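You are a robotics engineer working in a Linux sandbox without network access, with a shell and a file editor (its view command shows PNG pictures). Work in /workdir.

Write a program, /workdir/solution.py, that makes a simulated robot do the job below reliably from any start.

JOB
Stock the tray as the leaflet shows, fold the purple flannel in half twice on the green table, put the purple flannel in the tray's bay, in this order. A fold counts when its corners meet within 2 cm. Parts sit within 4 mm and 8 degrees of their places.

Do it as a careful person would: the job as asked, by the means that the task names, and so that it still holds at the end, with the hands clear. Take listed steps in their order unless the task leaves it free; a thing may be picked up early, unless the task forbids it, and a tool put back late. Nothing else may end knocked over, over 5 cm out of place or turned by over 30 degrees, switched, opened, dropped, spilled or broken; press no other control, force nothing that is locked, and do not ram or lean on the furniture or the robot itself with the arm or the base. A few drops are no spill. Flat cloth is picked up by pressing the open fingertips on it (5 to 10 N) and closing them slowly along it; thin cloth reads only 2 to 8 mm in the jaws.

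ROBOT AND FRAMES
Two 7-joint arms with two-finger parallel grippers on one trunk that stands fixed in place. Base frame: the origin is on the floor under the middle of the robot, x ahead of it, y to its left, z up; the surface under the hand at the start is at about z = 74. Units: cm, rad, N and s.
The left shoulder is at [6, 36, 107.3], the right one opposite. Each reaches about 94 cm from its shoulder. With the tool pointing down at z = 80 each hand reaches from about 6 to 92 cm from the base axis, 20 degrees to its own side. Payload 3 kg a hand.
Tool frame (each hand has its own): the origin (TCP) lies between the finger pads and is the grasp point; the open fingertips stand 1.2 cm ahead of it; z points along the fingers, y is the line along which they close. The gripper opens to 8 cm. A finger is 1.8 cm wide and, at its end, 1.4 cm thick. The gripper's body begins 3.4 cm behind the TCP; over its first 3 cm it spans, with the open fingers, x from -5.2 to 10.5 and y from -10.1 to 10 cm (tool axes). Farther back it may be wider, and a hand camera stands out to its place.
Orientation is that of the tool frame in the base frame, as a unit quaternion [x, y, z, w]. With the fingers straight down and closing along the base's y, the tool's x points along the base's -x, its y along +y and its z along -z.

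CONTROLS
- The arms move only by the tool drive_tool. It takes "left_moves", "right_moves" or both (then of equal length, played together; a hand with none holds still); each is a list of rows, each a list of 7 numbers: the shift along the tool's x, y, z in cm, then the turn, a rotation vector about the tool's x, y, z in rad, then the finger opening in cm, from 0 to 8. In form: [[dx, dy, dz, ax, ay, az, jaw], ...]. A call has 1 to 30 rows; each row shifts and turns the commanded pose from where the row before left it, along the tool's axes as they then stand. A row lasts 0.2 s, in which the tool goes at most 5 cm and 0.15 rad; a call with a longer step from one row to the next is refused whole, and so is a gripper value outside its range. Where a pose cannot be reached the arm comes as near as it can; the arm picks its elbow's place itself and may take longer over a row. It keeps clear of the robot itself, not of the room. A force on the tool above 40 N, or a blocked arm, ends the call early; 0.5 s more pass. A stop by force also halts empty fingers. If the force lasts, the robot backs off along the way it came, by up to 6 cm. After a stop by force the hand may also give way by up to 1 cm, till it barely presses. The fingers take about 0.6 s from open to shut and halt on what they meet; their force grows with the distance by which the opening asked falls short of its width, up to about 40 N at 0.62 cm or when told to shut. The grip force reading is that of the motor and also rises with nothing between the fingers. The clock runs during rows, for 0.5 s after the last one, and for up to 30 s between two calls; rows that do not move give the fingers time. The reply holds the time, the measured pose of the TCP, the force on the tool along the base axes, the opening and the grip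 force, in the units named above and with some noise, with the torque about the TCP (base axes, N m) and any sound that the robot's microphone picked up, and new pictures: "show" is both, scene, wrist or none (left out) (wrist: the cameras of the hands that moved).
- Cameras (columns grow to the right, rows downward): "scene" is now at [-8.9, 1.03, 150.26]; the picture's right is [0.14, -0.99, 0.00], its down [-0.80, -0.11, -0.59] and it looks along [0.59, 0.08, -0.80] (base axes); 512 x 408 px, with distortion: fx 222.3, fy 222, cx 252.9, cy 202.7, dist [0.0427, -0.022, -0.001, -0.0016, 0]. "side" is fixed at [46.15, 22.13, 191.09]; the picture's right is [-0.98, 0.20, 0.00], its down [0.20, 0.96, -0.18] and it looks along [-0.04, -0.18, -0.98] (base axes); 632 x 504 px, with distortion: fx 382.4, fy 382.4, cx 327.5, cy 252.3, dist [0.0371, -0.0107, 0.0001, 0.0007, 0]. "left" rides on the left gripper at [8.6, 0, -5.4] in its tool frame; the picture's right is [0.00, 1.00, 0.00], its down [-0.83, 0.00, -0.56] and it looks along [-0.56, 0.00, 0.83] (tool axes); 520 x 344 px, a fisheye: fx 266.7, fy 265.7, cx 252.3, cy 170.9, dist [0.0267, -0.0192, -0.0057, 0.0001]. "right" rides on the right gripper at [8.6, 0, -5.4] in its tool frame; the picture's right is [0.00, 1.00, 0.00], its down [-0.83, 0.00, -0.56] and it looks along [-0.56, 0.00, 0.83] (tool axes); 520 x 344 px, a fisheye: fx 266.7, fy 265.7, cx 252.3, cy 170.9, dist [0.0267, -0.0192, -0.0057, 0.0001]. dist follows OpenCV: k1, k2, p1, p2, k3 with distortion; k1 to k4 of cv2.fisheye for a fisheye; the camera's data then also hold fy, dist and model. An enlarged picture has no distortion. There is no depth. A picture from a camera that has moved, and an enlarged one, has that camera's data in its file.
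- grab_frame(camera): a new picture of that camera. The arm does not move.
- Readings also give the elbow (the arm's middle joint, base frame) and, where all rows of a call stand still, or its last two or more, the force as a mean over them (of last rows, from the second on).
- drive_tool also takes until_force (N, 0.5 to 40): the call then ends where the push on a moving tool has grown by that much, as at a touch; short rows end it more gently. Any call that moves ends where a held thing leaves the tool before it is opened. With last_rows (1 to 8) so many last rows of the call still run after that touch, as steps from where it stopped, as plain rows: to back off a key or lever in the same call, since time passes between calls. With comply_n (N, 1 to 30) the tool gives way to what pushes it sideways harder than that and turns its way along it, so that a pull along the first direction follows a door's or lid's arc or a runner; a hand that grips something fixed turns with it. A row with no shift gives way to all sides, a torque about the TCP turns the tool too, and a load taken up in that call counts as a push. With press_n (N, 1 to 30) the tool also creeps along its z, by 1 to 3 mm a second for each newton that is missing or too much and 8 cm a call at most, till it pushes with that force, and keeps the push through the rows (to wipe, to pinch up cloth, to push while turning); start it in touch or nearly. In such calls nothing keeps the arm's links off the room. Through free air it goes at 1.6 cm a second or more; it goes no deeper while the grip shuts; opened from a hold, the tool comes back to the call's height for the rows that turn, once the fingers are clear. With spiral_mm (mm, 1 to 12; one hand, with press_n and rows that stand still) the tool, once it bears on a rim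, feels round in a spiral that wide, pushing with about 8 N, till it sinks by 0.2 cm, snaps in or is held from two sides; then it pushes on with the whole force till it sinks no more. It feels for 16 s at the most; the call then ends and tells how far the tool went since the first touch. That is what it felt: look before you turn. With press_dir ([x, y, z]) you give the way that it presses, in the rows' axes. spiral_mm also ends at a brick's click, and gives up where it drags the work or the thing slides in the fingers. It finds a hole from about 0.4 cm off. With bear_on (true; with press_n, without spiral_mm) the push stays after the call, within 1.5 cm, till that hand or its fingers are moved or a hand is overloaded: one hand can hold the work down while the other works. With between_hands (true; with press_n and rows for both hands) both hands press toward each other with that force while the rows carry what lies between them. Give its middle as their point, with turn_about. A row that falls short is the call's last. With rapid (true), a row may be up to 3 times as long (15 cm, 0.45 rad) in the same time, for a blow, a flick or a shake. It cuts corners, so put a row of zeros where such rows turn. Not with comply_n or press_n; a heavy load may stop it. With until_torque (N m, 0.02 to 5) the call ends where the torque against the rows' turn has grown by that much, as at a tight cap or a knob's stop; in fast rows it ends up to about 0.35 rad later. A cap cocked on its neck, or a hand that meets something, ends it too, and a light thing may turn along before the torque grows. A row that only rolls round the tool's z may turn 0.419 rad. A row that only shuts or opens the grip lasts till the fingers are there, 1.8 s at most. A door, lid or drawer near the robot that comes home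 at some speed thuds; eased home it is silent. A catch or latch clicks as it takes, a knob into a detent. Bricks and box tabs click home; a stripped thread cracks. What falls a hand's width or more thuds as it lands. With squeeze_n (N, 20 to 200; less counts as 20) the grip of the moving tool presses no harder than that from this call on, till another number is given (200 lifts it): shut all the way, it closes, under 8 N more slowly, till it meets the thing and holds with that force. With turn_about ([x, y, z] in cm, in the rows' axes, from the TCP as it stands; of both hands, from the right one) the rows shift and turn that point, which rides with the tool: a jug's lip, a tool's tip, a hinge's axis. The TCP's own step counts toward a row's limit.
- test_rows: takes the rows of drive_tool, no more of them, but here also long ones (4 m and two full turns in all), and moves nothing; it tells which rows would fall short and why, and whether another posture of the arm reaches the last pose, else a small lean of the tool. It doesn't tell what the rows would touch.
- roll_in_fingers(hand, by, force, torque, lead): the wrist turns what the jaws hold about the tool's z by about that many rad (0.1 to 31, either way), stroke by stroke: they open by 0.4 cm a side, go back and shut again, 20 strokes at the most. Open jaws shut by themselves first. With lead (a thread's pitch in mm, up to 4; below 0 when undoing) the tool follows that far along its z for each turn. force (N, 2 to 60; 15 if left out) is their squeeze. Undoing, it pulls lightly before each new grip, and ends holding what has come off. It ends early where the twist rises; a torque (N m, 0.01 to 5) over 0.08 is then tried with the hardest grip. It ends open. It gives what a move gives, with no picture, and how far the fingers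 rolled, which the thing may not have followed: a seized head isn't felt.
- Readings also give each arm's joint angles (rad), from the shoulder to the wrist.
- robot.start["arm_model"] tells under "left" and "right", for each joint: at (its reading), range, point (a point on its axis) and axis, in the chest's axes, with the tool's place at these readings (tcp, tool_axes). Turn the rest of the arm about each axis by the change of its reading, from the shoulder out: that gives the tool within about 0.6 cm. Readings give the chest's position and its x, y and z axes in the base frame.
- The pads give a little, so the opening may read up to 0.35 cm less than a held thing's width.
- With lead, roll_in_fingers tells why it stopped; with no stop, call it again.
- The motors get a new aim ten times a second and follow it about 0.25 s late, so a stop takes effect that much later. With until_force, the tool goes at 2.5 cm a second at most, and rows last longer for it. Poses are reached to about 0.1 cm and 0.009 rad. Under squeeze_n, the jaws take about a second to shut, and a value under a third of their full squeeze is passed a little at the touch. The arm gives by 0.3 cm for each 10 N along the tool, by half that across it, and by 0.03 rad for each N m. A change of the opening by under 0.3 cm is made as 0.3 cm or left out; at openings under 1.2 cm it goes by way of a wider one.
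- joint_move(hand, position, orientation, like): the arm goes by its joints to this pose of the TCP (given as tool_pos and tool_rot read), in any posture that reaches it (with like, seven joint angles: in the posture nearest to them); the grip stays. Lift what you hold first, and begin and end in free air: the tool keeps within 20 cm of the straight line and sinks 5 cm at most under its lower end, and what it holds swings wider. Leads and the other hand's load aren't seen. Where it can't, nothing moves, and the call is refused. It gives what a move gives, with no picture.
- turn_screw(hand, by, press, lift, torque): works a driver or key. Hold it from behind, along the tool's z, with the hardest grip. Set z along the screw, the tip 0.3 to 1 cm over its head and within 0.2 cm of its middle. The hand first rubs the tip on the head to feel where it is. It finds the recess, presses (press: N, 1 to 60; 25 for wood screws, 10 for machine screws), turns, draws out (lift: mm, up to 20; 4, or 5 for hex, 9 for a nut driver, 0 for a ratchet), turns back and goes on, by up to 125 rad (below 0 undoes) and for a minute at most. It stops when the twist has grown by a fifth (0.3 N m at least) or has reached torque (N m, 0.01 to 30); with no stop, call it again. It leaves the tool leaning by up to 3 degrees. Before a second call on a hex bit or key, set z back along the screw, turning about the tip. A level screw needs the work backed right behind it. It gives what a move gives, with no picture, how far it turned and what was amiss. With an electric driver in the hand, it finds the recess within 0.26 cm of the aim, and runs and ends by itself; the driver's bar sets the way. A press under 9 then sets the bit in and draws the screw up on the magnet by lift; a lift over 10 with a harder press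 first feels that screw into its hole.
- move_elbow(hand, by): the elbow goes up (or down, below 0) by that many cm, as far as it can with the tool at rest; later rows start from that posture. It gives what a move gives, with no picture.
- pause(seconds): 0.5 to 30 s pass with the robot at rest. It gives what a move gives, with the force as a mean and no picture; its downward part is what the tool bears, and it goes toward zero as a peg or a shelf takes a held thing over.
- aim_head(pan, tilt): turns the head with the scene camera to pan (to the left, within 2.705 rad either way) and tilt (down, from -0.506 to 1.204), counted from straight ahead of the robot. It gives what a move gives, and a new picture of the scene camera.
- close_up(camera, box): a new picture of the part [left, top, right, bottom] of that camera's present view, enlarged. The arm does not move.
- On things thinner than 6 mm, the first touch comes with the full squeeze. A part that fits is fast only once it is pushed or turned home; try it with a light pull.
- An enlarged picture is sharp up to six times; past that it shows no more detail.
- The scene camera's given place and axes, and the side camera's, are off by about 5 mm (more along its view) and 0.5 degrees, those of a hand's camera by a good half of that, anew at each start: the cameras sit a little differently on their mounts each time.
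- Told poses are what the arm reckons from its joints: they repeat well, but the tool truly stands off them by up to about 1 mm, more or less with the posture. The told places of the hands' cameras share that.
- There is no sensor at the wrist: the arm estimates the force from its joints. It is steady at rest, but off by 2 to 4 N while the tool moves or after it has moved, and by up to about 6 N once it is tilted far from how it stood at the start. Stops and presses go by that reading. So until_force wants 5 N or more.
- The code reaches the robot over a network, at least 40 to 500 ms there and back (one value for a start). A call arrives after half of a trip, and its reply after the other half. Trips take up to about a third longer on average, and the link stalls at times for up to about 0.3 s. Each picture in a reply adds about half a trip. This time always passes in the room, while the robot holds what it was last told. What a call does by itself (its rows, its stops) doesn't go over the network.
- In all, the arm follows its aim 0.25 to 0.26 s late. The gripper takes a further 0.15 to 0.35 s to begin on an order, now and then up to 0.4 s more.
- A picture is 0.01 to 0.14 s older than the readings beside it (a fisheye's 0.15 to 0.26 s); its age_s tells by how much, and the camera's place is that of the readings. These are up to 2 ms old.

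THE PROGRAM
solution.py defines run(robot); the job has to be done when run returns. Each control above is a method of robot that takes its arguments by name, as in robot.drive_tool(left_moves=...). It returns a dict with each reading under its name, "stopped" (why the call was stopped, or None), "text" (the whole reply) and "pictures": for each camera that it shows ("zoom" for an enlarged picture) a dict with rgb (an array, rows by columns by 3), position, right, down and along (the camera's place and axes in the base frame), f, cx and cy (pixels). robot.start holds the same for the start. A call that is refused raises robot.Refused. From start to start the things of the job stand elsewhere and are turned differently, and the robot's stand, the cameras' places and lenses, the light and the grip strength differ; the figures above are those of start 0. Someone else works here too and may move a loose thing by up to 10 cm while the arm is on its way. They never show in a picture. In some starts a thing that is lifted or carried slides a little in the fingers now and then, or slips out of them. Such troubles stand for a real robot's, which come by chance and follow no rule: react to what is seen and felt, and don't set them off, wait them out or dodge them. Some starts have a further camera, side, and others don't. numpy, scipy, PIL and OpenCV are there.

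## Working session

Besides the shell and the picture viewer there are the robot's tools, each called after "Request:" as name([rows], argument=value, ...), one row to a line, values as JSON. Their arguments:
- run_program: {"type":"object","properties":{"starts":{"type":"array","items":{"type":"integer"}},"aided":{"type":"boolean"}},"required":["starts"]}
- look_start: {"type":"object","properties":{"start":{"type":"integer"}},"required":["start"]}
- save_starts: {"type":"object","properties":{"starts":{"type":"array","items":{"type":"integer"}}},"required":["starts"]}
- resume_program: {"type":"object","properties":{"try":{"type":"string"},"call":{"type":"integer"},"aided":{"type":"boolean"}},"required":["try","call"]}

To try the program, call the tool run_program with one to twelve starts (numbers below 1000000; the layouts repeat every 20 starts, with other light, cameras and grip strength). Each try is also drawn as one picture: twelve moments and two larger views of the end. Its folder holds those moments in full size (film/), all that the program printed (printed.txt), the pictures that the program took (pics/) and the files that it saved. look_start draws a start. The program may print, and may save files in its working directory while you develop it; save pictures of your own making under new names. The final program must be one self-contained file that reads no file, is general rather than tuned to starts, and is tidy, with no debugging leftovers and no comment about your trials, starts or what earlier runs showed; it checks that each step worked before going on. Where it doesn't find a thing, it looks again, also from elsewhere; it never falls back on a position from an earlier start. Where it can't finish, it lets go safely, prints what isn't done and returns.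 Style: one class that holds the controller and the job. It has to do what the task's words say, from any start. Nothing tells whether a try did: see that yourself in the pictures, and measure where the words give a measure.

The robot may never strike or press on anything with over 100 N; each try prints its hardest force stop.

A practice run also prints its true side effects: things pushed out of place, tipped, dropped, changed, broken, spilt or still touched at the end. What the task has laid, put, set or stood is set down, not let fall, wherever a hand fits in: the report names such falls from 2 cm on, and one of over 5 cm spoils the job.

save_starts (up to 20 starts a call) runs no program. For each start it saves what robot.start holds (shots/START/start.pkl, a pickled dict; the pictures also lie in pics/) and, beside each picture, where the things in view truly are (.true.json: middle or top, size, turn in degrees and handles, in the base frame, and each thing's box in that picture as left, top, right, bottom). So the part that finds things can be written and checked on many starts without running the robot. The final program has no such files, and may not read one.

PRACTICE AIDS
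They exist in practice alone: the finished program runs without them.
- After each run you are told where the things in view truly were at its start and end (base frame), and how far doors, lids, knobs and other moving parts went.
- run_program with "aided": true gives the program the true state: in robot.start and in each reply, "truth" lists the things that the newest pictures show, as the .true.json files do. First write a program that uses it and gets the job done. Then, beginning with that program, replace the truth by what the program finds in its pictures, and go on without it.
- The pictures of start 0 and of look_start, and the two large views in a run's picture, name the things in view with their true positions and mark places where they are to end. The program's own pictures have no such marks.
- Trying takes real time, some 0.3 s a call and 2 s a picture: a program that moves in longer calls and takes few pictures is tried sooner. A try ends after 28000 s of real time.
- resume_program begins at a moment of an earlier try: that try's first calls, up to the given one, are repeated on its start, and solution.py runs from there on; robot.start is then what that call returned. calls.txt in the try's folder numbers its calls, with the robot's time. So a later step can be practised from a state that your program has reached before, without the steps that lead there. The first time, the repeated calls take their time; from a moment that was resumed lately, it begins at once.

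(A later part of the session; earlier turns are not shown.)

```bash
cd /workdir; sed -n 1,300p src/c_job.py
```

```text
# ---------------------------------------------------------------- the controller and the job

class WelcomeTrayJob:
    """Moves both arms, keeps track of what the cameras have shown, and does the job step by step."""

    def __init__(self, robot):
        self.robot = robot
        self.reading = robot.start
        self.jaw = dict.fromkeys(SHOULDERS, 8.0)
        self.mounts = {camera: np.zeros(6) for camera in ('scene', 'left', 'right')}
        self.scene = self.tray = self.leaflet = self.order = None
        self.parts = {}
        self.votes = {}
        self.stocked = set()
        self.spare_spots = []
        self.front = self.right = self.flannel = self.dragged = None
        self.areas = []
        self.laid = False
        self.random = np.random.default_rng(0)
        self.folds = 0
        self.fold_yaw = 0

    # ------------------------------------------------------------ moving

    def tool(self, hand):
        X = pose(self.reading[hand + '_tool_pos'])
        X[:3, :3] = Rotation.from_quat(self.reading[hand + '_tool_rot']).as_matrix()
        return X

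    def gap(self, hand):
        return self.reading[hand + '_finger_gap']

    def rows(self, paths, step, turn=8.2):
        """Rows for paths given as {hand: [(pose, opening), ...]}, all of one length and played together."""
        now = {hand: self.tool(hand) for hand in paths}
        rows = {hand: [] for hand in paths}
        for stage in zip(*paths.values()):
            ways = [apart(now[hand], X) for hand, (X, _) in zip(paths, stage)]
            count = int(max(max(far / step, angle / turn) for far, angle in ways)) + 1
            for hand, (X, opening) in zip(paths, stage):
                shift = now[hand][:3, :3].T @ (X[:3, 3] - now[hand][:3, 3]) / count
                spin = Rotation.from_matrix(now[hand][:3, :3].T @ X[:3, :3]).as_rotvec() / count
                rows[hand] += [[*Rotation.from_rotvec(-i * spin).apply(shift), *spin, opening] for i in range(count)]
                now[hand] = X
        return {hand: np.array(rows[hand]).tolist() for hand in rows}

    def drive(self, paths, step=4.5, rest=1, **options):
        """Plays the paths; tells whether all hands got to their ends without a stop."""
        rows = self.rows(paths, step)
        way = max(apart(self.tool(hand), path[-1][0])[0] for hand, path in paths.items())
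        for hand, path in paths.items():
            self.jaw[hand] = float(path[-1][1])
            rows[hand] += [[0.0] * 6 + [self.jaw[hand]]] * rest
        for first in range(0, len(rows[hand]), 30):
            self.reading = self.robot.drive_tool(
                **{hand + '_moves': rows[hand][first:first + 30] for hand in rows}, **options)
            if self.reading['stopped']:
                if 'as was asked' not in self.reading['stopped']: log('  STOP', self.reading['stopped'][:110])  #DBG
                return False
        misses = np.array([apart(self.tool(hand), path[-1][0]) for hand, path in paths.items()])
        if not (misses < (0.6 + 0.02 * way, 4)).all(): log('  SHORT', misses.ravel(), [p[-1][0][:3, 3] for p in paths.values()])  #DBG
        return bool((misses < (0.6 + 0.02 * way, 4)).all())

    def move(self, hand, poses, opening=None, **options):
        opening = self.jaw[hand] if opening is None else opening
        return self.drive({hand: [(X, opening) for X in poses]}, **options)

    def grip(self, hand, opening):
        self.jaw[hand] = opening
        self.reading = self.robot.drive_tool(**{hand + '_moves': [[0.0] * 6 + [opening]] * 2})

    def reaches(self, hand, poses):
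        rows = self.rows({hand: [(X, self.jaw[hand]) for X in poses]}, 100, 60)[hand]
        try:
            return 'short' not in self.robot.test_rows(**{hand + '_moves': rows[:30]})['text']
        except self.robot.Refused:
            return True

    def way_to(self, hand, end, load=None):
        """A route on which the hand, with its load (points in the tool's frame), passes over all the things."""
        start = self.tool(hand)
        body = corners_of(hand_boxes(np.eye(4), 8))
        body = body if load is None else np.vstack([body, load])
        height = OVER_PARTS - min((body @ X[2, :3]).min() for X in route(hand, start, end, 0))
        for extra in (0, 5, 10, 15, 20):
            poses = route(hand, start, end, height + extra)
            if self.leaflet is None or min(box_distance(box, apply(self.leaflet, LEAFLET_SKIN)).min()
                                           for X in poses[:-1] for box in hand_boxes(X, 8)[-3:]) > 1:
                break
        return poses

    def travel(self, hand, end, opening=None, load=None):
        poses = self.way_to(hand, end, load)
        opening = self.jaw[hand] if opening is None else opening
        if self.drive({hand: [(poses[0], self.jaw[hand])] + [(X, opening) for X in poses[1:]]}, rest=2):
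            return True
        if self.reading['stopped']:
            return False
        self.untangle(hand, poses[-2])
        return self.move(hand, [end], opening, rest=2)

    def untangle(self, hand, X):
        """Goes by the joints to a pose in free air that the rows didn't reach, with the elbow up."""
        side = np.sign(SHOULDERS[hand][1])
        azimuth, roll = np.radians([heading(X[:3, 3] - SHOULDERS[hand]), wrist_roll(hand, X)])
        like = [-side * azimuth, 0.3, 0, 2, 0, 1.2, side * roll]
        log('  untangle', hand, self.reading[hand + '_joint angles'], np.round(like, 2))  #DBG
        try:
            self.reading = self.robot.joint_move(hand=hand, position=X[:3, 3].tolist(), like=list(map(float, like)),
                                                 orientation=Rotation.from_matrix(X[:3, :3]).as_quat().tolist())
        except self.robot.Refused:
            pass

    def park(self, *hands):
        for hand in hands or SHOULDERS:
            if apart(self.tool(hand), PARKED[hand])[0] > 2:
                self.travel(hand, PARKED[hand], 8)

    # ------------------------------------------------------------ looking

    def view_of(self, camera, picture):
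        boxes = [box for hand in SHOULDERS
                 for box in hand_boxes(self.tool(hand), self.gap(hand))[:7 if hand == camera else None]]
        if self.leaflet is not None:
            boxes.append((self.leaflet @ FACE, (-1.5, -FACE_HALF - 2, -2), (6, FACE_HALF + 2, FACE_HEIGHT + 1.5)))
        return make_view(picture, self.mounts[camera], boxes)

    def look(self, camera):
        reply = self.robot.grab_frame(camera=camera)
        note(self, reply)  #DBG
        return self.view_of(camera, reply['pictures'][camera])

    def look_closer(self, camera, view, points):
        """An enlarged picture of the part of the camera's present view that holds the points."""
        pixels = project(view, points)
        size = np.array(view.rgb.shape[1::-1])
        half = np.clip((np.ptp(pixels, axis=0) / size).max() / 2, 0.09, 0.5) * size
        centre = np.clip((pixels.min(0) + pixels.max(0)) / 2, half, size - half)
        reply = self.robot.close_up(camera=camera, box=[int(edge) for edge in (*(centre - half), *(centre + half))])
        return self.view_of(camera, reply['pictures']['zoom'])

    def viewpoint(self, target, yaw, distance, pitch=0, above=0):
        """The pose from which a hand's camera has the target at that distance and angle above its axis."""
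        X = hand_pose((0, 0, 0), yaw, pitch * bearing(yaw))
        across, ahead = distance * bearing(124 - above)
        return pose(target - apply(X, (8.6 + across, 0, ahead - 5.4))) @ X

    def obstacles(self, but=None):
        points = [apply(self.tray, TRAY_SKIN), apply(self.leaflet, LEAFLET_SKIN)]
        return np.vstack(points + [apply(X, SHAPES[name].skin) for name, X in self.parts.items() if name != but])

    def part_boxes(self, but=None):
        """What may hide the given part or, without one, the tray."""
        boxes = [(X, SHAPES[name].low, SHAPES[name].high) for name, X in self.parts.items() if name != but]
        return boxes + [(self.tray, *block) for block in TRAY_BLOCKS if but]

    def ground(self, name, xy):
        """The height of what a part with its middle over xy rests on."""
        x, y, _ = apply(inv(self.tray), at(xy, 0))
        if abs(x) > 11 or abs(y) > 18:
            return TABLE
        if name == 'soap' and 'dish' in self.parts and norm(xy[:2] - self.parts['dish'][:2, 3]) < 1.5:
            return self.parts['dish'][2, 3] + 0.5
        sockets = HOLES if name in BOTTLES else [TUMBLER_HOLE] if name == 'tumbler' else [RECESS]
        if y < 3 or norm(np.array(sockets) - (x, y), axis=1).min() < 0.6:
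            return TABLE + FLOOR
        return TABLE + (1.4 if x < 0 and y < 12.4 else DECK)

    def survey(self):
        """Finds the tray, the leaflet and the parts with the head's camera, turning it until they show."""
        self.park()
        for pan, tilt in ((0.1, 0.88), (0.35, 0.8), (-0.2, 0.8), (0.1, 0.65)):
            self.reading = self.robot.aim_head(pan=pan, tilt=tilt)
            self.scene = self.look('scene')
            tray = find_tray(self.scene)
            if self.order is None:
                self.leaflet = None
                self.scene = self.view_of('scene', self.scene.picture)
                leaflet = find_leaflet(self.scene)
                if leaflet is not None:
                    rim = apply(leaflet, FACE_CORNERS * (1, 1.1, 1.05))
                    self.order = read_leaflet(self.look_closer('scene', self.scene, rim), leaflet)
                    self.leaflet = leaflet
                    self.scene = self.view_of('scene', self.scene.picture)
            if tray is not None and self.order is not None:
                if self.tray is None or apart(tray, self.tray)[0] > 1:
                    self.tray = tray
                return
        raise LookupError('the tray or the leaflet was not found')

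    def survey_parts(self):
        """Looks over the whole table in enlarged pictures for the parts that aren't in their places yet."""
        self.survey()
        centres = [self.tray[:3, 3] + (-8, y, 0) for y in (27, -5, -37)]
        views = [self.look_closer('scene', self.scene, centre + grid((-19, 16), (-19, 19), [0]).reshape(-1, 3))
                 for centre in centres]
        for name in set(SHAPES) - self.stocked:
            found = [self.match(view, name, xy) for view, centre in zip(views, centres)
                     for xy in colour_spots(view, name, centre, (34, 28)) if self.on_table(xy)]
            merit, X = max(found, key=lambda match: match[0] - 0.15 * (match[1][2, 3] > TABLE + 0.3), default=(0, None))
            self.parts.pop(name, None)
            self.votes.pop(name, None)
            if merit > 0.5:
                self.parts[name] = X
                log('survey', name, '%.2f' % merit, err(name, X))  #DBG
        around = np.vstack([disc(radius, TABLE) for radius in (1.5, 4)])
        spots = apply(self.tray, at(grid((-19, -10, 0), np.arange(-37, 38, 9.0)).reshape(-1, 2), 0))
        self.spare_spots = [spot for spot in spots if share(self.scene, 'table', around + at(spot, 0)).mean() > 0.8]

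    def on_table(self, xy):
        """Whether the table or the tray shows on nearly all sides of the place."""
        around = at(xy, 0) + np.stack([disc(radius, TABLE) for radius in (2.5, 4, 5.5, 7)])
        ground = sum(share(self.scene, colour, around) for colour in ('table', 'wood', 'flannel'))
        return (ground.max(0) > 0.5).mean() > 0.55

    def match(self, view, name, xy):
        """The merit and the pose of the part if it stands or lies near xy."""
        boxes = self.part_boxes(name) if view.picture.get('model') == 'fisheye' else ()
        z = self.ground(name, xy)
        best = match_part(view, name, xy, z, False, boxes)
        if best[0] < 0.78 and name != 'dish':
            merit, X = match_part(view, name, xy, z, True, boxes)
            if merit > best[0] + (0.15 if name == 'soap' else 0.05):
                return merit, X
        return best

    def sight(self, name, view):
        """Finds the part in a hand's view, where it was or else nearby, and notes its pose."""
        shape, before = SHAPES[name], self.parts.get(name)
        near = view.eye if before is None else apply(before, shape.middle)
        merit, X = (0, None) if before is None else fit_part(view, name, before, self.part_boxes(name))
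        if before is not None and merit < 0.82:
            merit, X = max((merit, X), self.match(view, name, near[:2]), key=lambda match: match[0])
        if merit < 0.72:
            for xy in colour_spots(view, name, near, (24, 24)):
                merit, X = max((merit, X), self.match(view, name, xy), key=lambda match: match[0])
        if merit < 0.55:
            log('  not seen', name, '%.2f' % merit); dump(self, view, name, X)  #DBG
            return False
        if before is None or norm(apply(X, shape.middle) - near) > 1:
            self.votes.pop(name, None)
        if tilt_of(X) < 20 and name in BOTTLES:
            X = self.turn_by_label(name, view, standing(X[:2, 3], 0, X[2, 3]))
        elif tilt_of(X) < 20 and before is not None:
            turn = heading(before[:, 0]) - heading(X[:, 0])
            X = X @ pose(turn=(0, 0, turn if shape.round else 180 * round(turn / 180)))
        self.parts[name] = X
        log('  sight', name, '%.2f' % merit, err(name, X)); dump(self, view, name, X)  #DBG
        return True

    def turn_by_label(self, name, view, X):
        boxes = self.part_boxes(name)
        self.votes[name] = self.votes.get(name, 0) + label_votes(view, X, boxes)
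        turn, doubt = label_turn(self.votes[name])
        X = X @ pose(turn=(0, 0, turn))
        if doubt < 12:
            X = fit_flat([view], part_lines(BOTTLE, True), X, (4, 3, 2), (0.2, 0.2, 5), boxes)[0]
        return X

    def sight_neighbours(self, name, view):
        """Sharpens the places of the parts that stand close to the given one."""
        for other, X in list(self.parts.items()):
            if (other != name and other not in self.stocked and tilt_of(X) < 20
                    and apart(X, self.parts[name])[0] < 12
                    and in_sight(view, apply(X, SHAPES[other].skin), self.part_boxes(other)).mean() > 0.6):
                merit, found = self.match(view, other, X[:2, 3])
                if merit > 0.72 and tilt_of(found) < 20:
                    self.parts[other] = found

    def sight_tray(self, view, boxes=()):
        """Fits the tray anew in a hand's view; the parts in it go along."""
        boxes = self.part_boxes() + list(boxes)
        X, support = fit_flat([view], tray_lines, self.tray, (7, 4, 3, 2), (0.3, 0.3, 1), boxes)
        if support < 0.55:
            poses = [self.tray @ pose(turn=(0, 0, turn)) for turn in span(20, 2)]
            X = search(view, tray_lines, poses, level_shifts(11, 0.4), boxes=boxes)[1]
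            X, support = fit_flat([view], tray_lines, X, (7, 4, 3, 2), boxes=boxes)
        log('  tray %.2f' % support, err('tray', X)); dump(self, view, 'tray', X)  #DBG
        if support < 0.55:
            return False
        for name in self.stocked:
            self.parts[name] = X @ inv(self.tray) @ self.parts[name]
        self.tray = X
        return True

    def calibrate(self, camera, views, free_tray):
        """Fits how the camera truly sits on its mount, from views of the tray."""
        mount, tray = self.mounts[camera], self.tray
        before = mount.copy()

        def place(x):
            mount[:] = before + x[:6]
            return tray @ pose(at(x[6:], 0), (0, 0, x[8])) if free_tray else tray

        spread = ([0.5] * 6 if camera == 'scene' else [0.3] * 6) + [1, 1, 2] * free_tray
        x, support = fit_edges(views, tray_lines, place, spread, (9, 6, 4, 3, 2, 2), self.part_boxes())
        self.tray = place(x if support > 0.55 else 0 * x)
        for view in views:
```

```bash
cd /workdir; sed -n 301,560p src/c_job.py; cat src/e_main.py src/z_debug.py
```

```text
            view.eye = camera_frame(view)[0]
        log('calibrate', camera, mount, '%.2f' % support, err('tray', self.tray))  #DBG
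        return support > 0.55

    def calibrate_hand(self, hand, target, stations):
        """Views the tray from the stations (yaw, distance, pitch) that the hand can get to."""
        views = []
        for station in stations:
            X = self.viewpoint(apply(self.tray, target), *station)
            if self.strain(hand, X, 8, self.obstacles(), 2) < np.inf and self.travel(hand, X, 8):
                views.append(self.look(hand))
                if hand == 'left' and len(views) == 1:
                    self.tray = search(views[0], tray_lines, [self.tray @ pose(turn=(0, 0, turn))
                                                              for turn in span(6, 1)], level_shifts(5, 0.25))[1]
        return len(views) > 1 and self.calibrate(hand, views, hand == 'left')

    # ------------------------------------------------------------ stocking the tray

    def strain(self, hand, X, opening, obstacles, least=0.2):
        """A cost for bringing the hand to X along its fingers: infinite if it doesn't fit or can't reach."""
        reach = min(reach_margin(hand, X), reach_margin(hand, X @ HOVER))
        boxes = hand_boxes(X, opening)
        if reach < 0 or corners_of(boxes)[:, 2].min() < TABLE + 0.1:
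            return np.inf
        near = obstacles[norm(obstacles - X[:3, 3], axis=1) < 28]
        near = np.vstack([near + back * X[:3, 2] for back in (0, 2.5, 5, 7.5)] + [[(0, 0, 0)]])
        room = np.array([box_distance(box, near).min() for box in boxes])
        if room.min() < least:
            return np.inf
        return 1 / room[:6].min() + 0.3 / room[6:].min() + 1 / (reach + 1)

    def goal(self, name):
        """Where the leaflet wants the part; the bottles' labels face the tray's front."""
        if name in BOTTLES:
            return self.tray @ standing(HOLES[self.order.index(name)], 180, FLOOR)
        if name == 'tumbler':
            return self.tray @ standing(TUMBLER_HOLE, 0, FLOOR)
        return self.tray @ standing(RECESS, 0, FLOOR + 0.5 * (name == 'soap'))

    def release_pose(self, name, turn):
        """The part's pose when the jaws open. The hand leans away from the bottles to get the soap low enough."""
        if name == 'soap':
            return self.goal(name) @ pose((0, 0.15, 3.32 - GRASPS[name][0].pose[2, 3]), (9.5, 0, 0)) @ pose(turn=(0, 0, turn))
        return self.goal(name) @ pose(turn=(0, 0, turn))

    def plan(self, name):
        """A grasp that takes the part to its place or, failing that, to a spot where it can be gripped anew."""
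        X, obstacles = self.parts[name], self.obstacles(name)
        picks = []
        for grasp in GRASPS[name]:
            if tilt_of(X @ grasp.pose) > 140 and (name != 'soap' or abs((X @ grasp.pose)[2, 1]) < 0.2):
                cost = self.strain('left', X @ grasp.pose, grasp.opening, obstacles) + abs(grasp.pitch) / 60
                cost += 20 * abs((X @ grasp.pose)[2, 1]) + abs(wrist_roll('left', X @ grasp.pose) + 20) / 400
                cost += min(apart(self.tool('left'), X @ grasp.pose)[1], 30) / 150
                if cost < np.inf:
                    picks.append((cost, grasp))
        picks.sort(key=lambda pick: pick[0])
        options = []
        turns = range(0, 360, 30) if name == 'tumbler' else (0,) if name in BOTTLES else (0, 180)
        for cost, grasp in [pick for pick in picks if pick[1].final][:4 if name == 'tumbler' else None]:
            for turn in turns:
                end = self.release_pose(name, turn) @ grasp.pose
                yaw = yaw_and_lean(inv(self.tray) @ end)[0]
                off = abs(abs(yaw) - 35) if name in BOTTLES else abs(yaw) if name == 'tumbler' else 0
                if off < 70:
                    cost_there = self.strain('left', end, grasp.width + 1, obstacles, 0.1) + off / 50
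                    options.append(SimpleNamespace(cost=cost + cost_there, grasp=grasp, turn=turn, spot=None))
        best = min(options, key=lambda option: option.cost, default=None)
        if best is not None and best.cost < np.inf:
            return best
        for cost, grasp in picks[:8]:
            spot = self.spare_pose(name, grasp.pose, grasp.width)
            if spot is not None:
                return SimpleNamespace(cost=cost, grasp=grasp, turn=None, spot=spot)
        return None

    def spare_pose(self, name, grasp, width):
        """A free spot, the bay first, where the part can be stood up from that grasp."""
        obstacles, options = self.obstacles(name), []
        for i, spot in enumerate([apply(self.tray, at(BAY, FLOOR))] + self.spare_spots):
            if norm(obstacles[:, :2] - spot[:2], axis=1).min() > 7:
                for yaw in range(0, 360, 30):
                    X = standing(spot, yaw, spot[2])
                    way = heading(spot - SHOULDERS['left'])
                    cost = self.strain('left', X @ grasp, width + 1.5, obstacles, 0.5) + (i > 0)
                    options.append((cost + abs(wrap(yaw_and_lean(X @ grasp)[0] - way)) / 90, X))
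        cost, X = min(options, key=lambda option: option[0], default=(np.inf, None))
        return X if cost < np.inf else None

    def search_for(self, name):
        """Looks for a missing part with the head, then with the left hand from above the table."""
        self.survey_parts()
        for x, y in itertools.product((-16, 4), (28, 6, -16, -38)):
            if name in self.parts:
                return True
            target = self.tray[:3, 3] + (x, y, 0)
            X = self.viewpoint(target, heading(target - SHOULDERS['left']), 32, -15)
            if self.strain('left', X, 8, self.obstacles(), 2) < np.inf and self.travel('left', X, 8):
                self.sight(name, self.look('left'))
        return name in self.parts

    def approach(self, name):
        """Hovers over the part and looks until its pose holds still; returns the plan for it."""
        for attempt in range(8):
            if name not in self.parts and not self.search_for(name):
                return None
            if name in BOTTLES and name not in self.votes and tilt_of(self.parts[name]) < 20:
                place = self.parts[name][:3, 3]
                self.parts[name] = standing(place, heading(SHOULDERS['left'] - place), place[2])
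            before, plan = self.parts[name], self.plan(name)
            if plan is None:
                log('  no plan')  #DBG
                target = apply(before, SHAPES[name].middle)
                self.travel('left', self.viewpoint(target, heading(target - SHOULDERS['left']), 26, -22), 8)
            else:
                log('  plan', 'cost %.1f pitch %d' % (plan.cost, plan.grasp.pitch), 'yaw %.0f' % yaw_and_lean(before @ plan.grasp.pose)[0], 'spot' if plan.spot is not None else 'place yaw %.0f' % yaw_and_lean(self.release_pose(name, plan.turn) @ plan.grasp.pose)[0])  #DBG
                self.travel('left', before @ plan.grasp.pose @ HOVER, plan.grasp.opening)
            view = self.look('left')
            if not self.sight(name, view):
                del self.parts[name]
                continue
            self.sight_neighbours(name, view)
            if plan is not None:
                X = self.parts[name] @ plan.grasp.pose
                far, angle = apart(self.tool('left'), X @ HOVER)
                sure = name not in self.votes or attempt > 3 or label_turn(self.votes[name])[1] < 12
                if plan.spot is not None and attempt == 0:
                    continue
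                if (far < 1.5 and angle < 15 and sure
                        and self.strain('left', X, plan.grasp.opening, self.obstacles(name)) < np.inf):
                    return plan
        return None

    def holds(self, grasp):
        return abs(self.gap('left') - grasp.width) < min(0.4, 0.65 * grasp.width)

    def pick(self, name, grasp):
        """Lowers the open hand round the part, sees that it is still there, and shuts the jaws."""
        X = self.parts[name] @ grasp.pose
        self.move('left', [X @ pose((0, 0, -5.5))], rest=0)
        if self.move('left', [X], step=1, until_force=9):
            merit = self.in_hand(name, self.look('left'), inv(grasp.pose))[0]
            if merit > 0.45:
                self.grip('left', 0)
                log('  grip', self.gap('left'), self.reading['left_grip_force'])  #DBG
                if self.holds(grasp):
                    return True
                self.grip('left', grasp.opening)
        self.move('left', [X @ HOVER])
        return False

    def in_hand(self, name, view, held):
        """How the part sits between the fingers, as a pose in the tool's frame, and the merit of that find."""
        shape, tool = SHAPES[name], self.tool('left')
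        lines = part_lines(shape, name in self.votes)
        poses = [tool @ pose(turn=(0, pitch, 0)) @ held for pitch in span(20, 4)]
        shifts = grid(span(0.75, 0.15), [0], np.arange(-0.6, 2, 0.15)).reshape(-1, 3) @ tool[:3, :3].T
        merit, X = search(view, lines, poses, shifts, name, shape.middle)
        fits = []
        for start in (held, inv(tool) @ X):
            def place(x):
                return tool @ pose(x[:3], x[3:]) @ start

            x, support = fit_edges([view], lines, place, (0.2, 0.1, 0.3, 0.3, 2, 4 if shape.round else 0.5), (6, 4, 3, 2))
            fits.append((support, inv(tool) @ place(x)))
        support, found = fits[1] if fits[1][0] > fits[0][0] + 0.08 else fits[0]
        log('  held %.2f %.2f %.2f' % (merit, fits[0][0], fits[1][0]), 'dev', dev(found, held), err(name, tool @ found)); dump(self, view, name, tool @ found)  #DBG
        return (merit + support) / 2, found

    def set_down(self, name, plan):
        """Carries the part over and lowers it until it bears; tells whether it got down to its seat."""
        shape, grasp = SHAPES[name], plan.grasp
        held = inv(grasp.pose)
        del self.parts[name]

        def seat():
            return self.release_pose(name, plan.turn) if plan.spot is None else plan.spot

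        depth = 0 if plan.spot is not None or name == 'soap' else 0.8 if name == 'dish' else DECK - FLOOR
        self.travel('left', raised(seat(), depth + 3) @ inv(held), load=apply(held, shape.skin))
        for nudge in NUDGES:
            if not self.holds(grasp):
                log('  LOST', self.gap('left'))  #DBG
                return False
            if nudge == (0, 0):
                view = self.look('left')
                merit, found = self.in_hand(name, view, held)
                held = found if merit > 0.5 else held
                if plan.spot is None:
                    self.sight_tray(view, [(self.tool('left') @ held, shape.low, shape.high)])
            X = seat() @ inv(held)
            X = pose(X[:3, :3] @ at(nudge, 0) * (1, 1, 0)) @ X
            self.move('left', [raised(X, depth + 0.7)], step=2)
            self.move('left', [raised(X, 0 if name == 'soap' and plan.spot is None else -0.35)], step=0.25, until_force=6)
            above = self.tool('left')[2, 3] - X[2, 3]
            log('  down', nudge, 'above %.2f' % above, self.reading['left_ft_force'])  #DBG
            if above < 0.4 or depth == 0:
                self.parts[name] = self.goal(name) if plan.spot is None and name == 'soap' else seat()
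                return self.holds(grasp)
            self.move('left', [raised(self.tool('left'), 0.8)], step=1, rest=2)
        return False

    def let_go(self, width):
        self.grip('left', min(width + 1.1, 8))
        self.move('left', [self.tool('left') @ HOVER], step=2.5, rest=2)

    def in_place(self, name):
        """Whether the part, as last seen, sits where the leaflet wants it."""
        offset = inv(self.goal(name)) @ self.parts[name]
        turn = 0 if name == 'tumbler' else wrap(heading(offset[:, 0]), 0, 360 if name in BOTTLES else 180)
        log('  check', offset[:3, 3], 'turn %.1f' % turn)  #DBG
        return norm(offset[:3, 3]) < 0.35 and abs(turn) < 6 and tilt_of(offset) < 6

    def stock_part(self, name):
        """One try at bringing the part to its place, or at least nearer to it."""
        plan = self.approach(name)
        if plan is None or not self.pick(name, plan.grasp):
            return False
        if not self.set_down(name, plan) and self.holds(plan.grasp):
            plan.spot = self.spare_pose(name, plan.grasp.pose, plan.grasp.width)
            if plan.spot is not None:
                self.parts[name] = self.tool('left') @ inv(plan.grasp.pose)
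                self.set_down(name, plan)
        self.let_go(plan.grasp.width)
        self.votes.pop(name, None)
        if name == 'soap' and name in self.parts and plan.spot is None:
            self.travel('left', self.viewpoint(self.goal(name)[:3, 3], 0, 20, -22))
        view = self.look('left')
        if name in self.parts and plan.spot is None:
            self.sight_tray(view)
        if not self.sight(name, view):
            self.parts.pop(name, None)
            return False
        return self.in_place(name)

    def stock_tray(self):
        self.survey()
        stations = ((-55, 22, 0), (0, 30, -15), (0, 18, 0), (55, 22, 0))
        if not self.calibrate_hand('left', (0, 11, DECK), stations):
            self.survey()
            self.calibrate_hand('left', (-3, 6, DECK), stations)
        self.park()
        self.scene = self.look('scene')
        self.calibrate('scene', [self.look_closer('scene', self.scene, apply(self.tray, TRAY_SKIN * 1.3))], False)
        self.survey_parts()
        for step in (self.order, ['tumbler'], ['dish'], ['soap']):
            for name in list(step) * 6:
                if name not in self.stocked:
                    log(name, 't', self.reading['t'])  #DBG
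                    if self.stock_part(name):
                        self.stocked.add(name)
            if not self.stocked.issuperset(step):
                print('Not in its place in the tray:', ', '.join(sorted(set(step) - self.stocked)))

    def do(self):
        self.stock_tray()
        self.park()
        self.look('scene'); final(self)  #DBG


def run(robot):
    WelcomeTrayJob(robot).do()


import pickle, os
np.set_printoptions(precision=2, suppress=True, linewidth=200)
LOG = open('log.txt', 'w'); TRUTH = {}; COUNT = [0]
NM = {'yellow': 'little yellow bottle', 'black': 'little black bottle', 'pink': 'little pink bottle', 'green': 'little green bottle', 'tumbler': 'blue tumbler', 'dish': 'soap dish', 'soap': 'guest soap', 'tray': 'welcome tray', 'cloth': 'purple flannel'}
def log(*a): print(*a, file=LOG, flush=True)
def note(job, reply):
    for t in reply.get('truth', []): TRUTH[t['name']] = t
def err(name, X):
    t = TRUTH.get(NM[name])
    if t is None or X is None: return '' if X is None else 'at %s' % X[:3, 3]
    m = apply(X, (0, 0, 1.4) if name == 'tray' else SHAPES[name].middle)
    a = heading(X[:, 0]) - t['yaw'] + (90 if name in BOTTLES else -90)
    return 'E%s y%.0f t%.0f/%d' % (m - t['centre'], 0 if name == 'tumbler' else wrap(a, 0, 360 if name in BOTTLES else 180), tilt_of(X), t['tilt'])
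def dev(A, B):
    D = A @ inv(B); return '%s%s' % (D[:3, 3], np.degrees(Rotation.from_matrix(D[:3, :3]).as_rotvec()).round(0))
def dump(job, view, name, X, **more):
    COUNT[0] += 1; pic = dict(view.picture); pic['rgb'] = cv2.imencode('.png', view.rgb)[1]
    log('      #%d' % COUNT[0]) if False else None
    pickle.dump(dict(picture=pic, mount=view.mount.copy(), boxes=view.boxes, name=name, X=X, parts=dict(job.parts), tray=job.tray, tool={h: job.tool(h) for h in SHOULDERS}, truth=dict(TRUTH), line=LOG.tell(), **more), open('d%03d.pkl' % COUNT[0], 'wb'))
def final(job):
    tr = TRUTH.get('welcome tray')
    if tr is None: return
    X = standing(tr['centre'], tr['yaw'] + 90)
    for n in SHAPES:
        t = TRUTH[NM[n]]; g = X @ inv(job.tray) @ job.goal(n)
        log('FINAL', n, apply(inv(g), t['centre']) - SHAPES[n].middle, 'yaw', t['yaw'] - tr['yaw'], 'tilt', t['tilt'])
_run = run
def run(robot):
    import traceback
    try: _run(robot)
    except Exception:
        log(traceback.format_exc()[-900:]); print('EXC')
LIMIT = 10
def cloth(job, view, tag, **more):
    t = TRUTH.get('purple flannel'); s = ''
    if t:
        C = np.array(t['own_corners']); s = 'open %s own %s' % (t.get('lies_open'), C.tolist())
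        if tag == 'see' and job.folds:
            D = norm(C[:, None, :2] - C[None, :, :2], axis=-1)
            s += ' GAP %.2f' % (D.max() if job.folds == 2 else np.sort(D, axis=1)[:, 1].max())
    log('  ' + tag, s); dump(job, view, 'cloth', None, **more)
```

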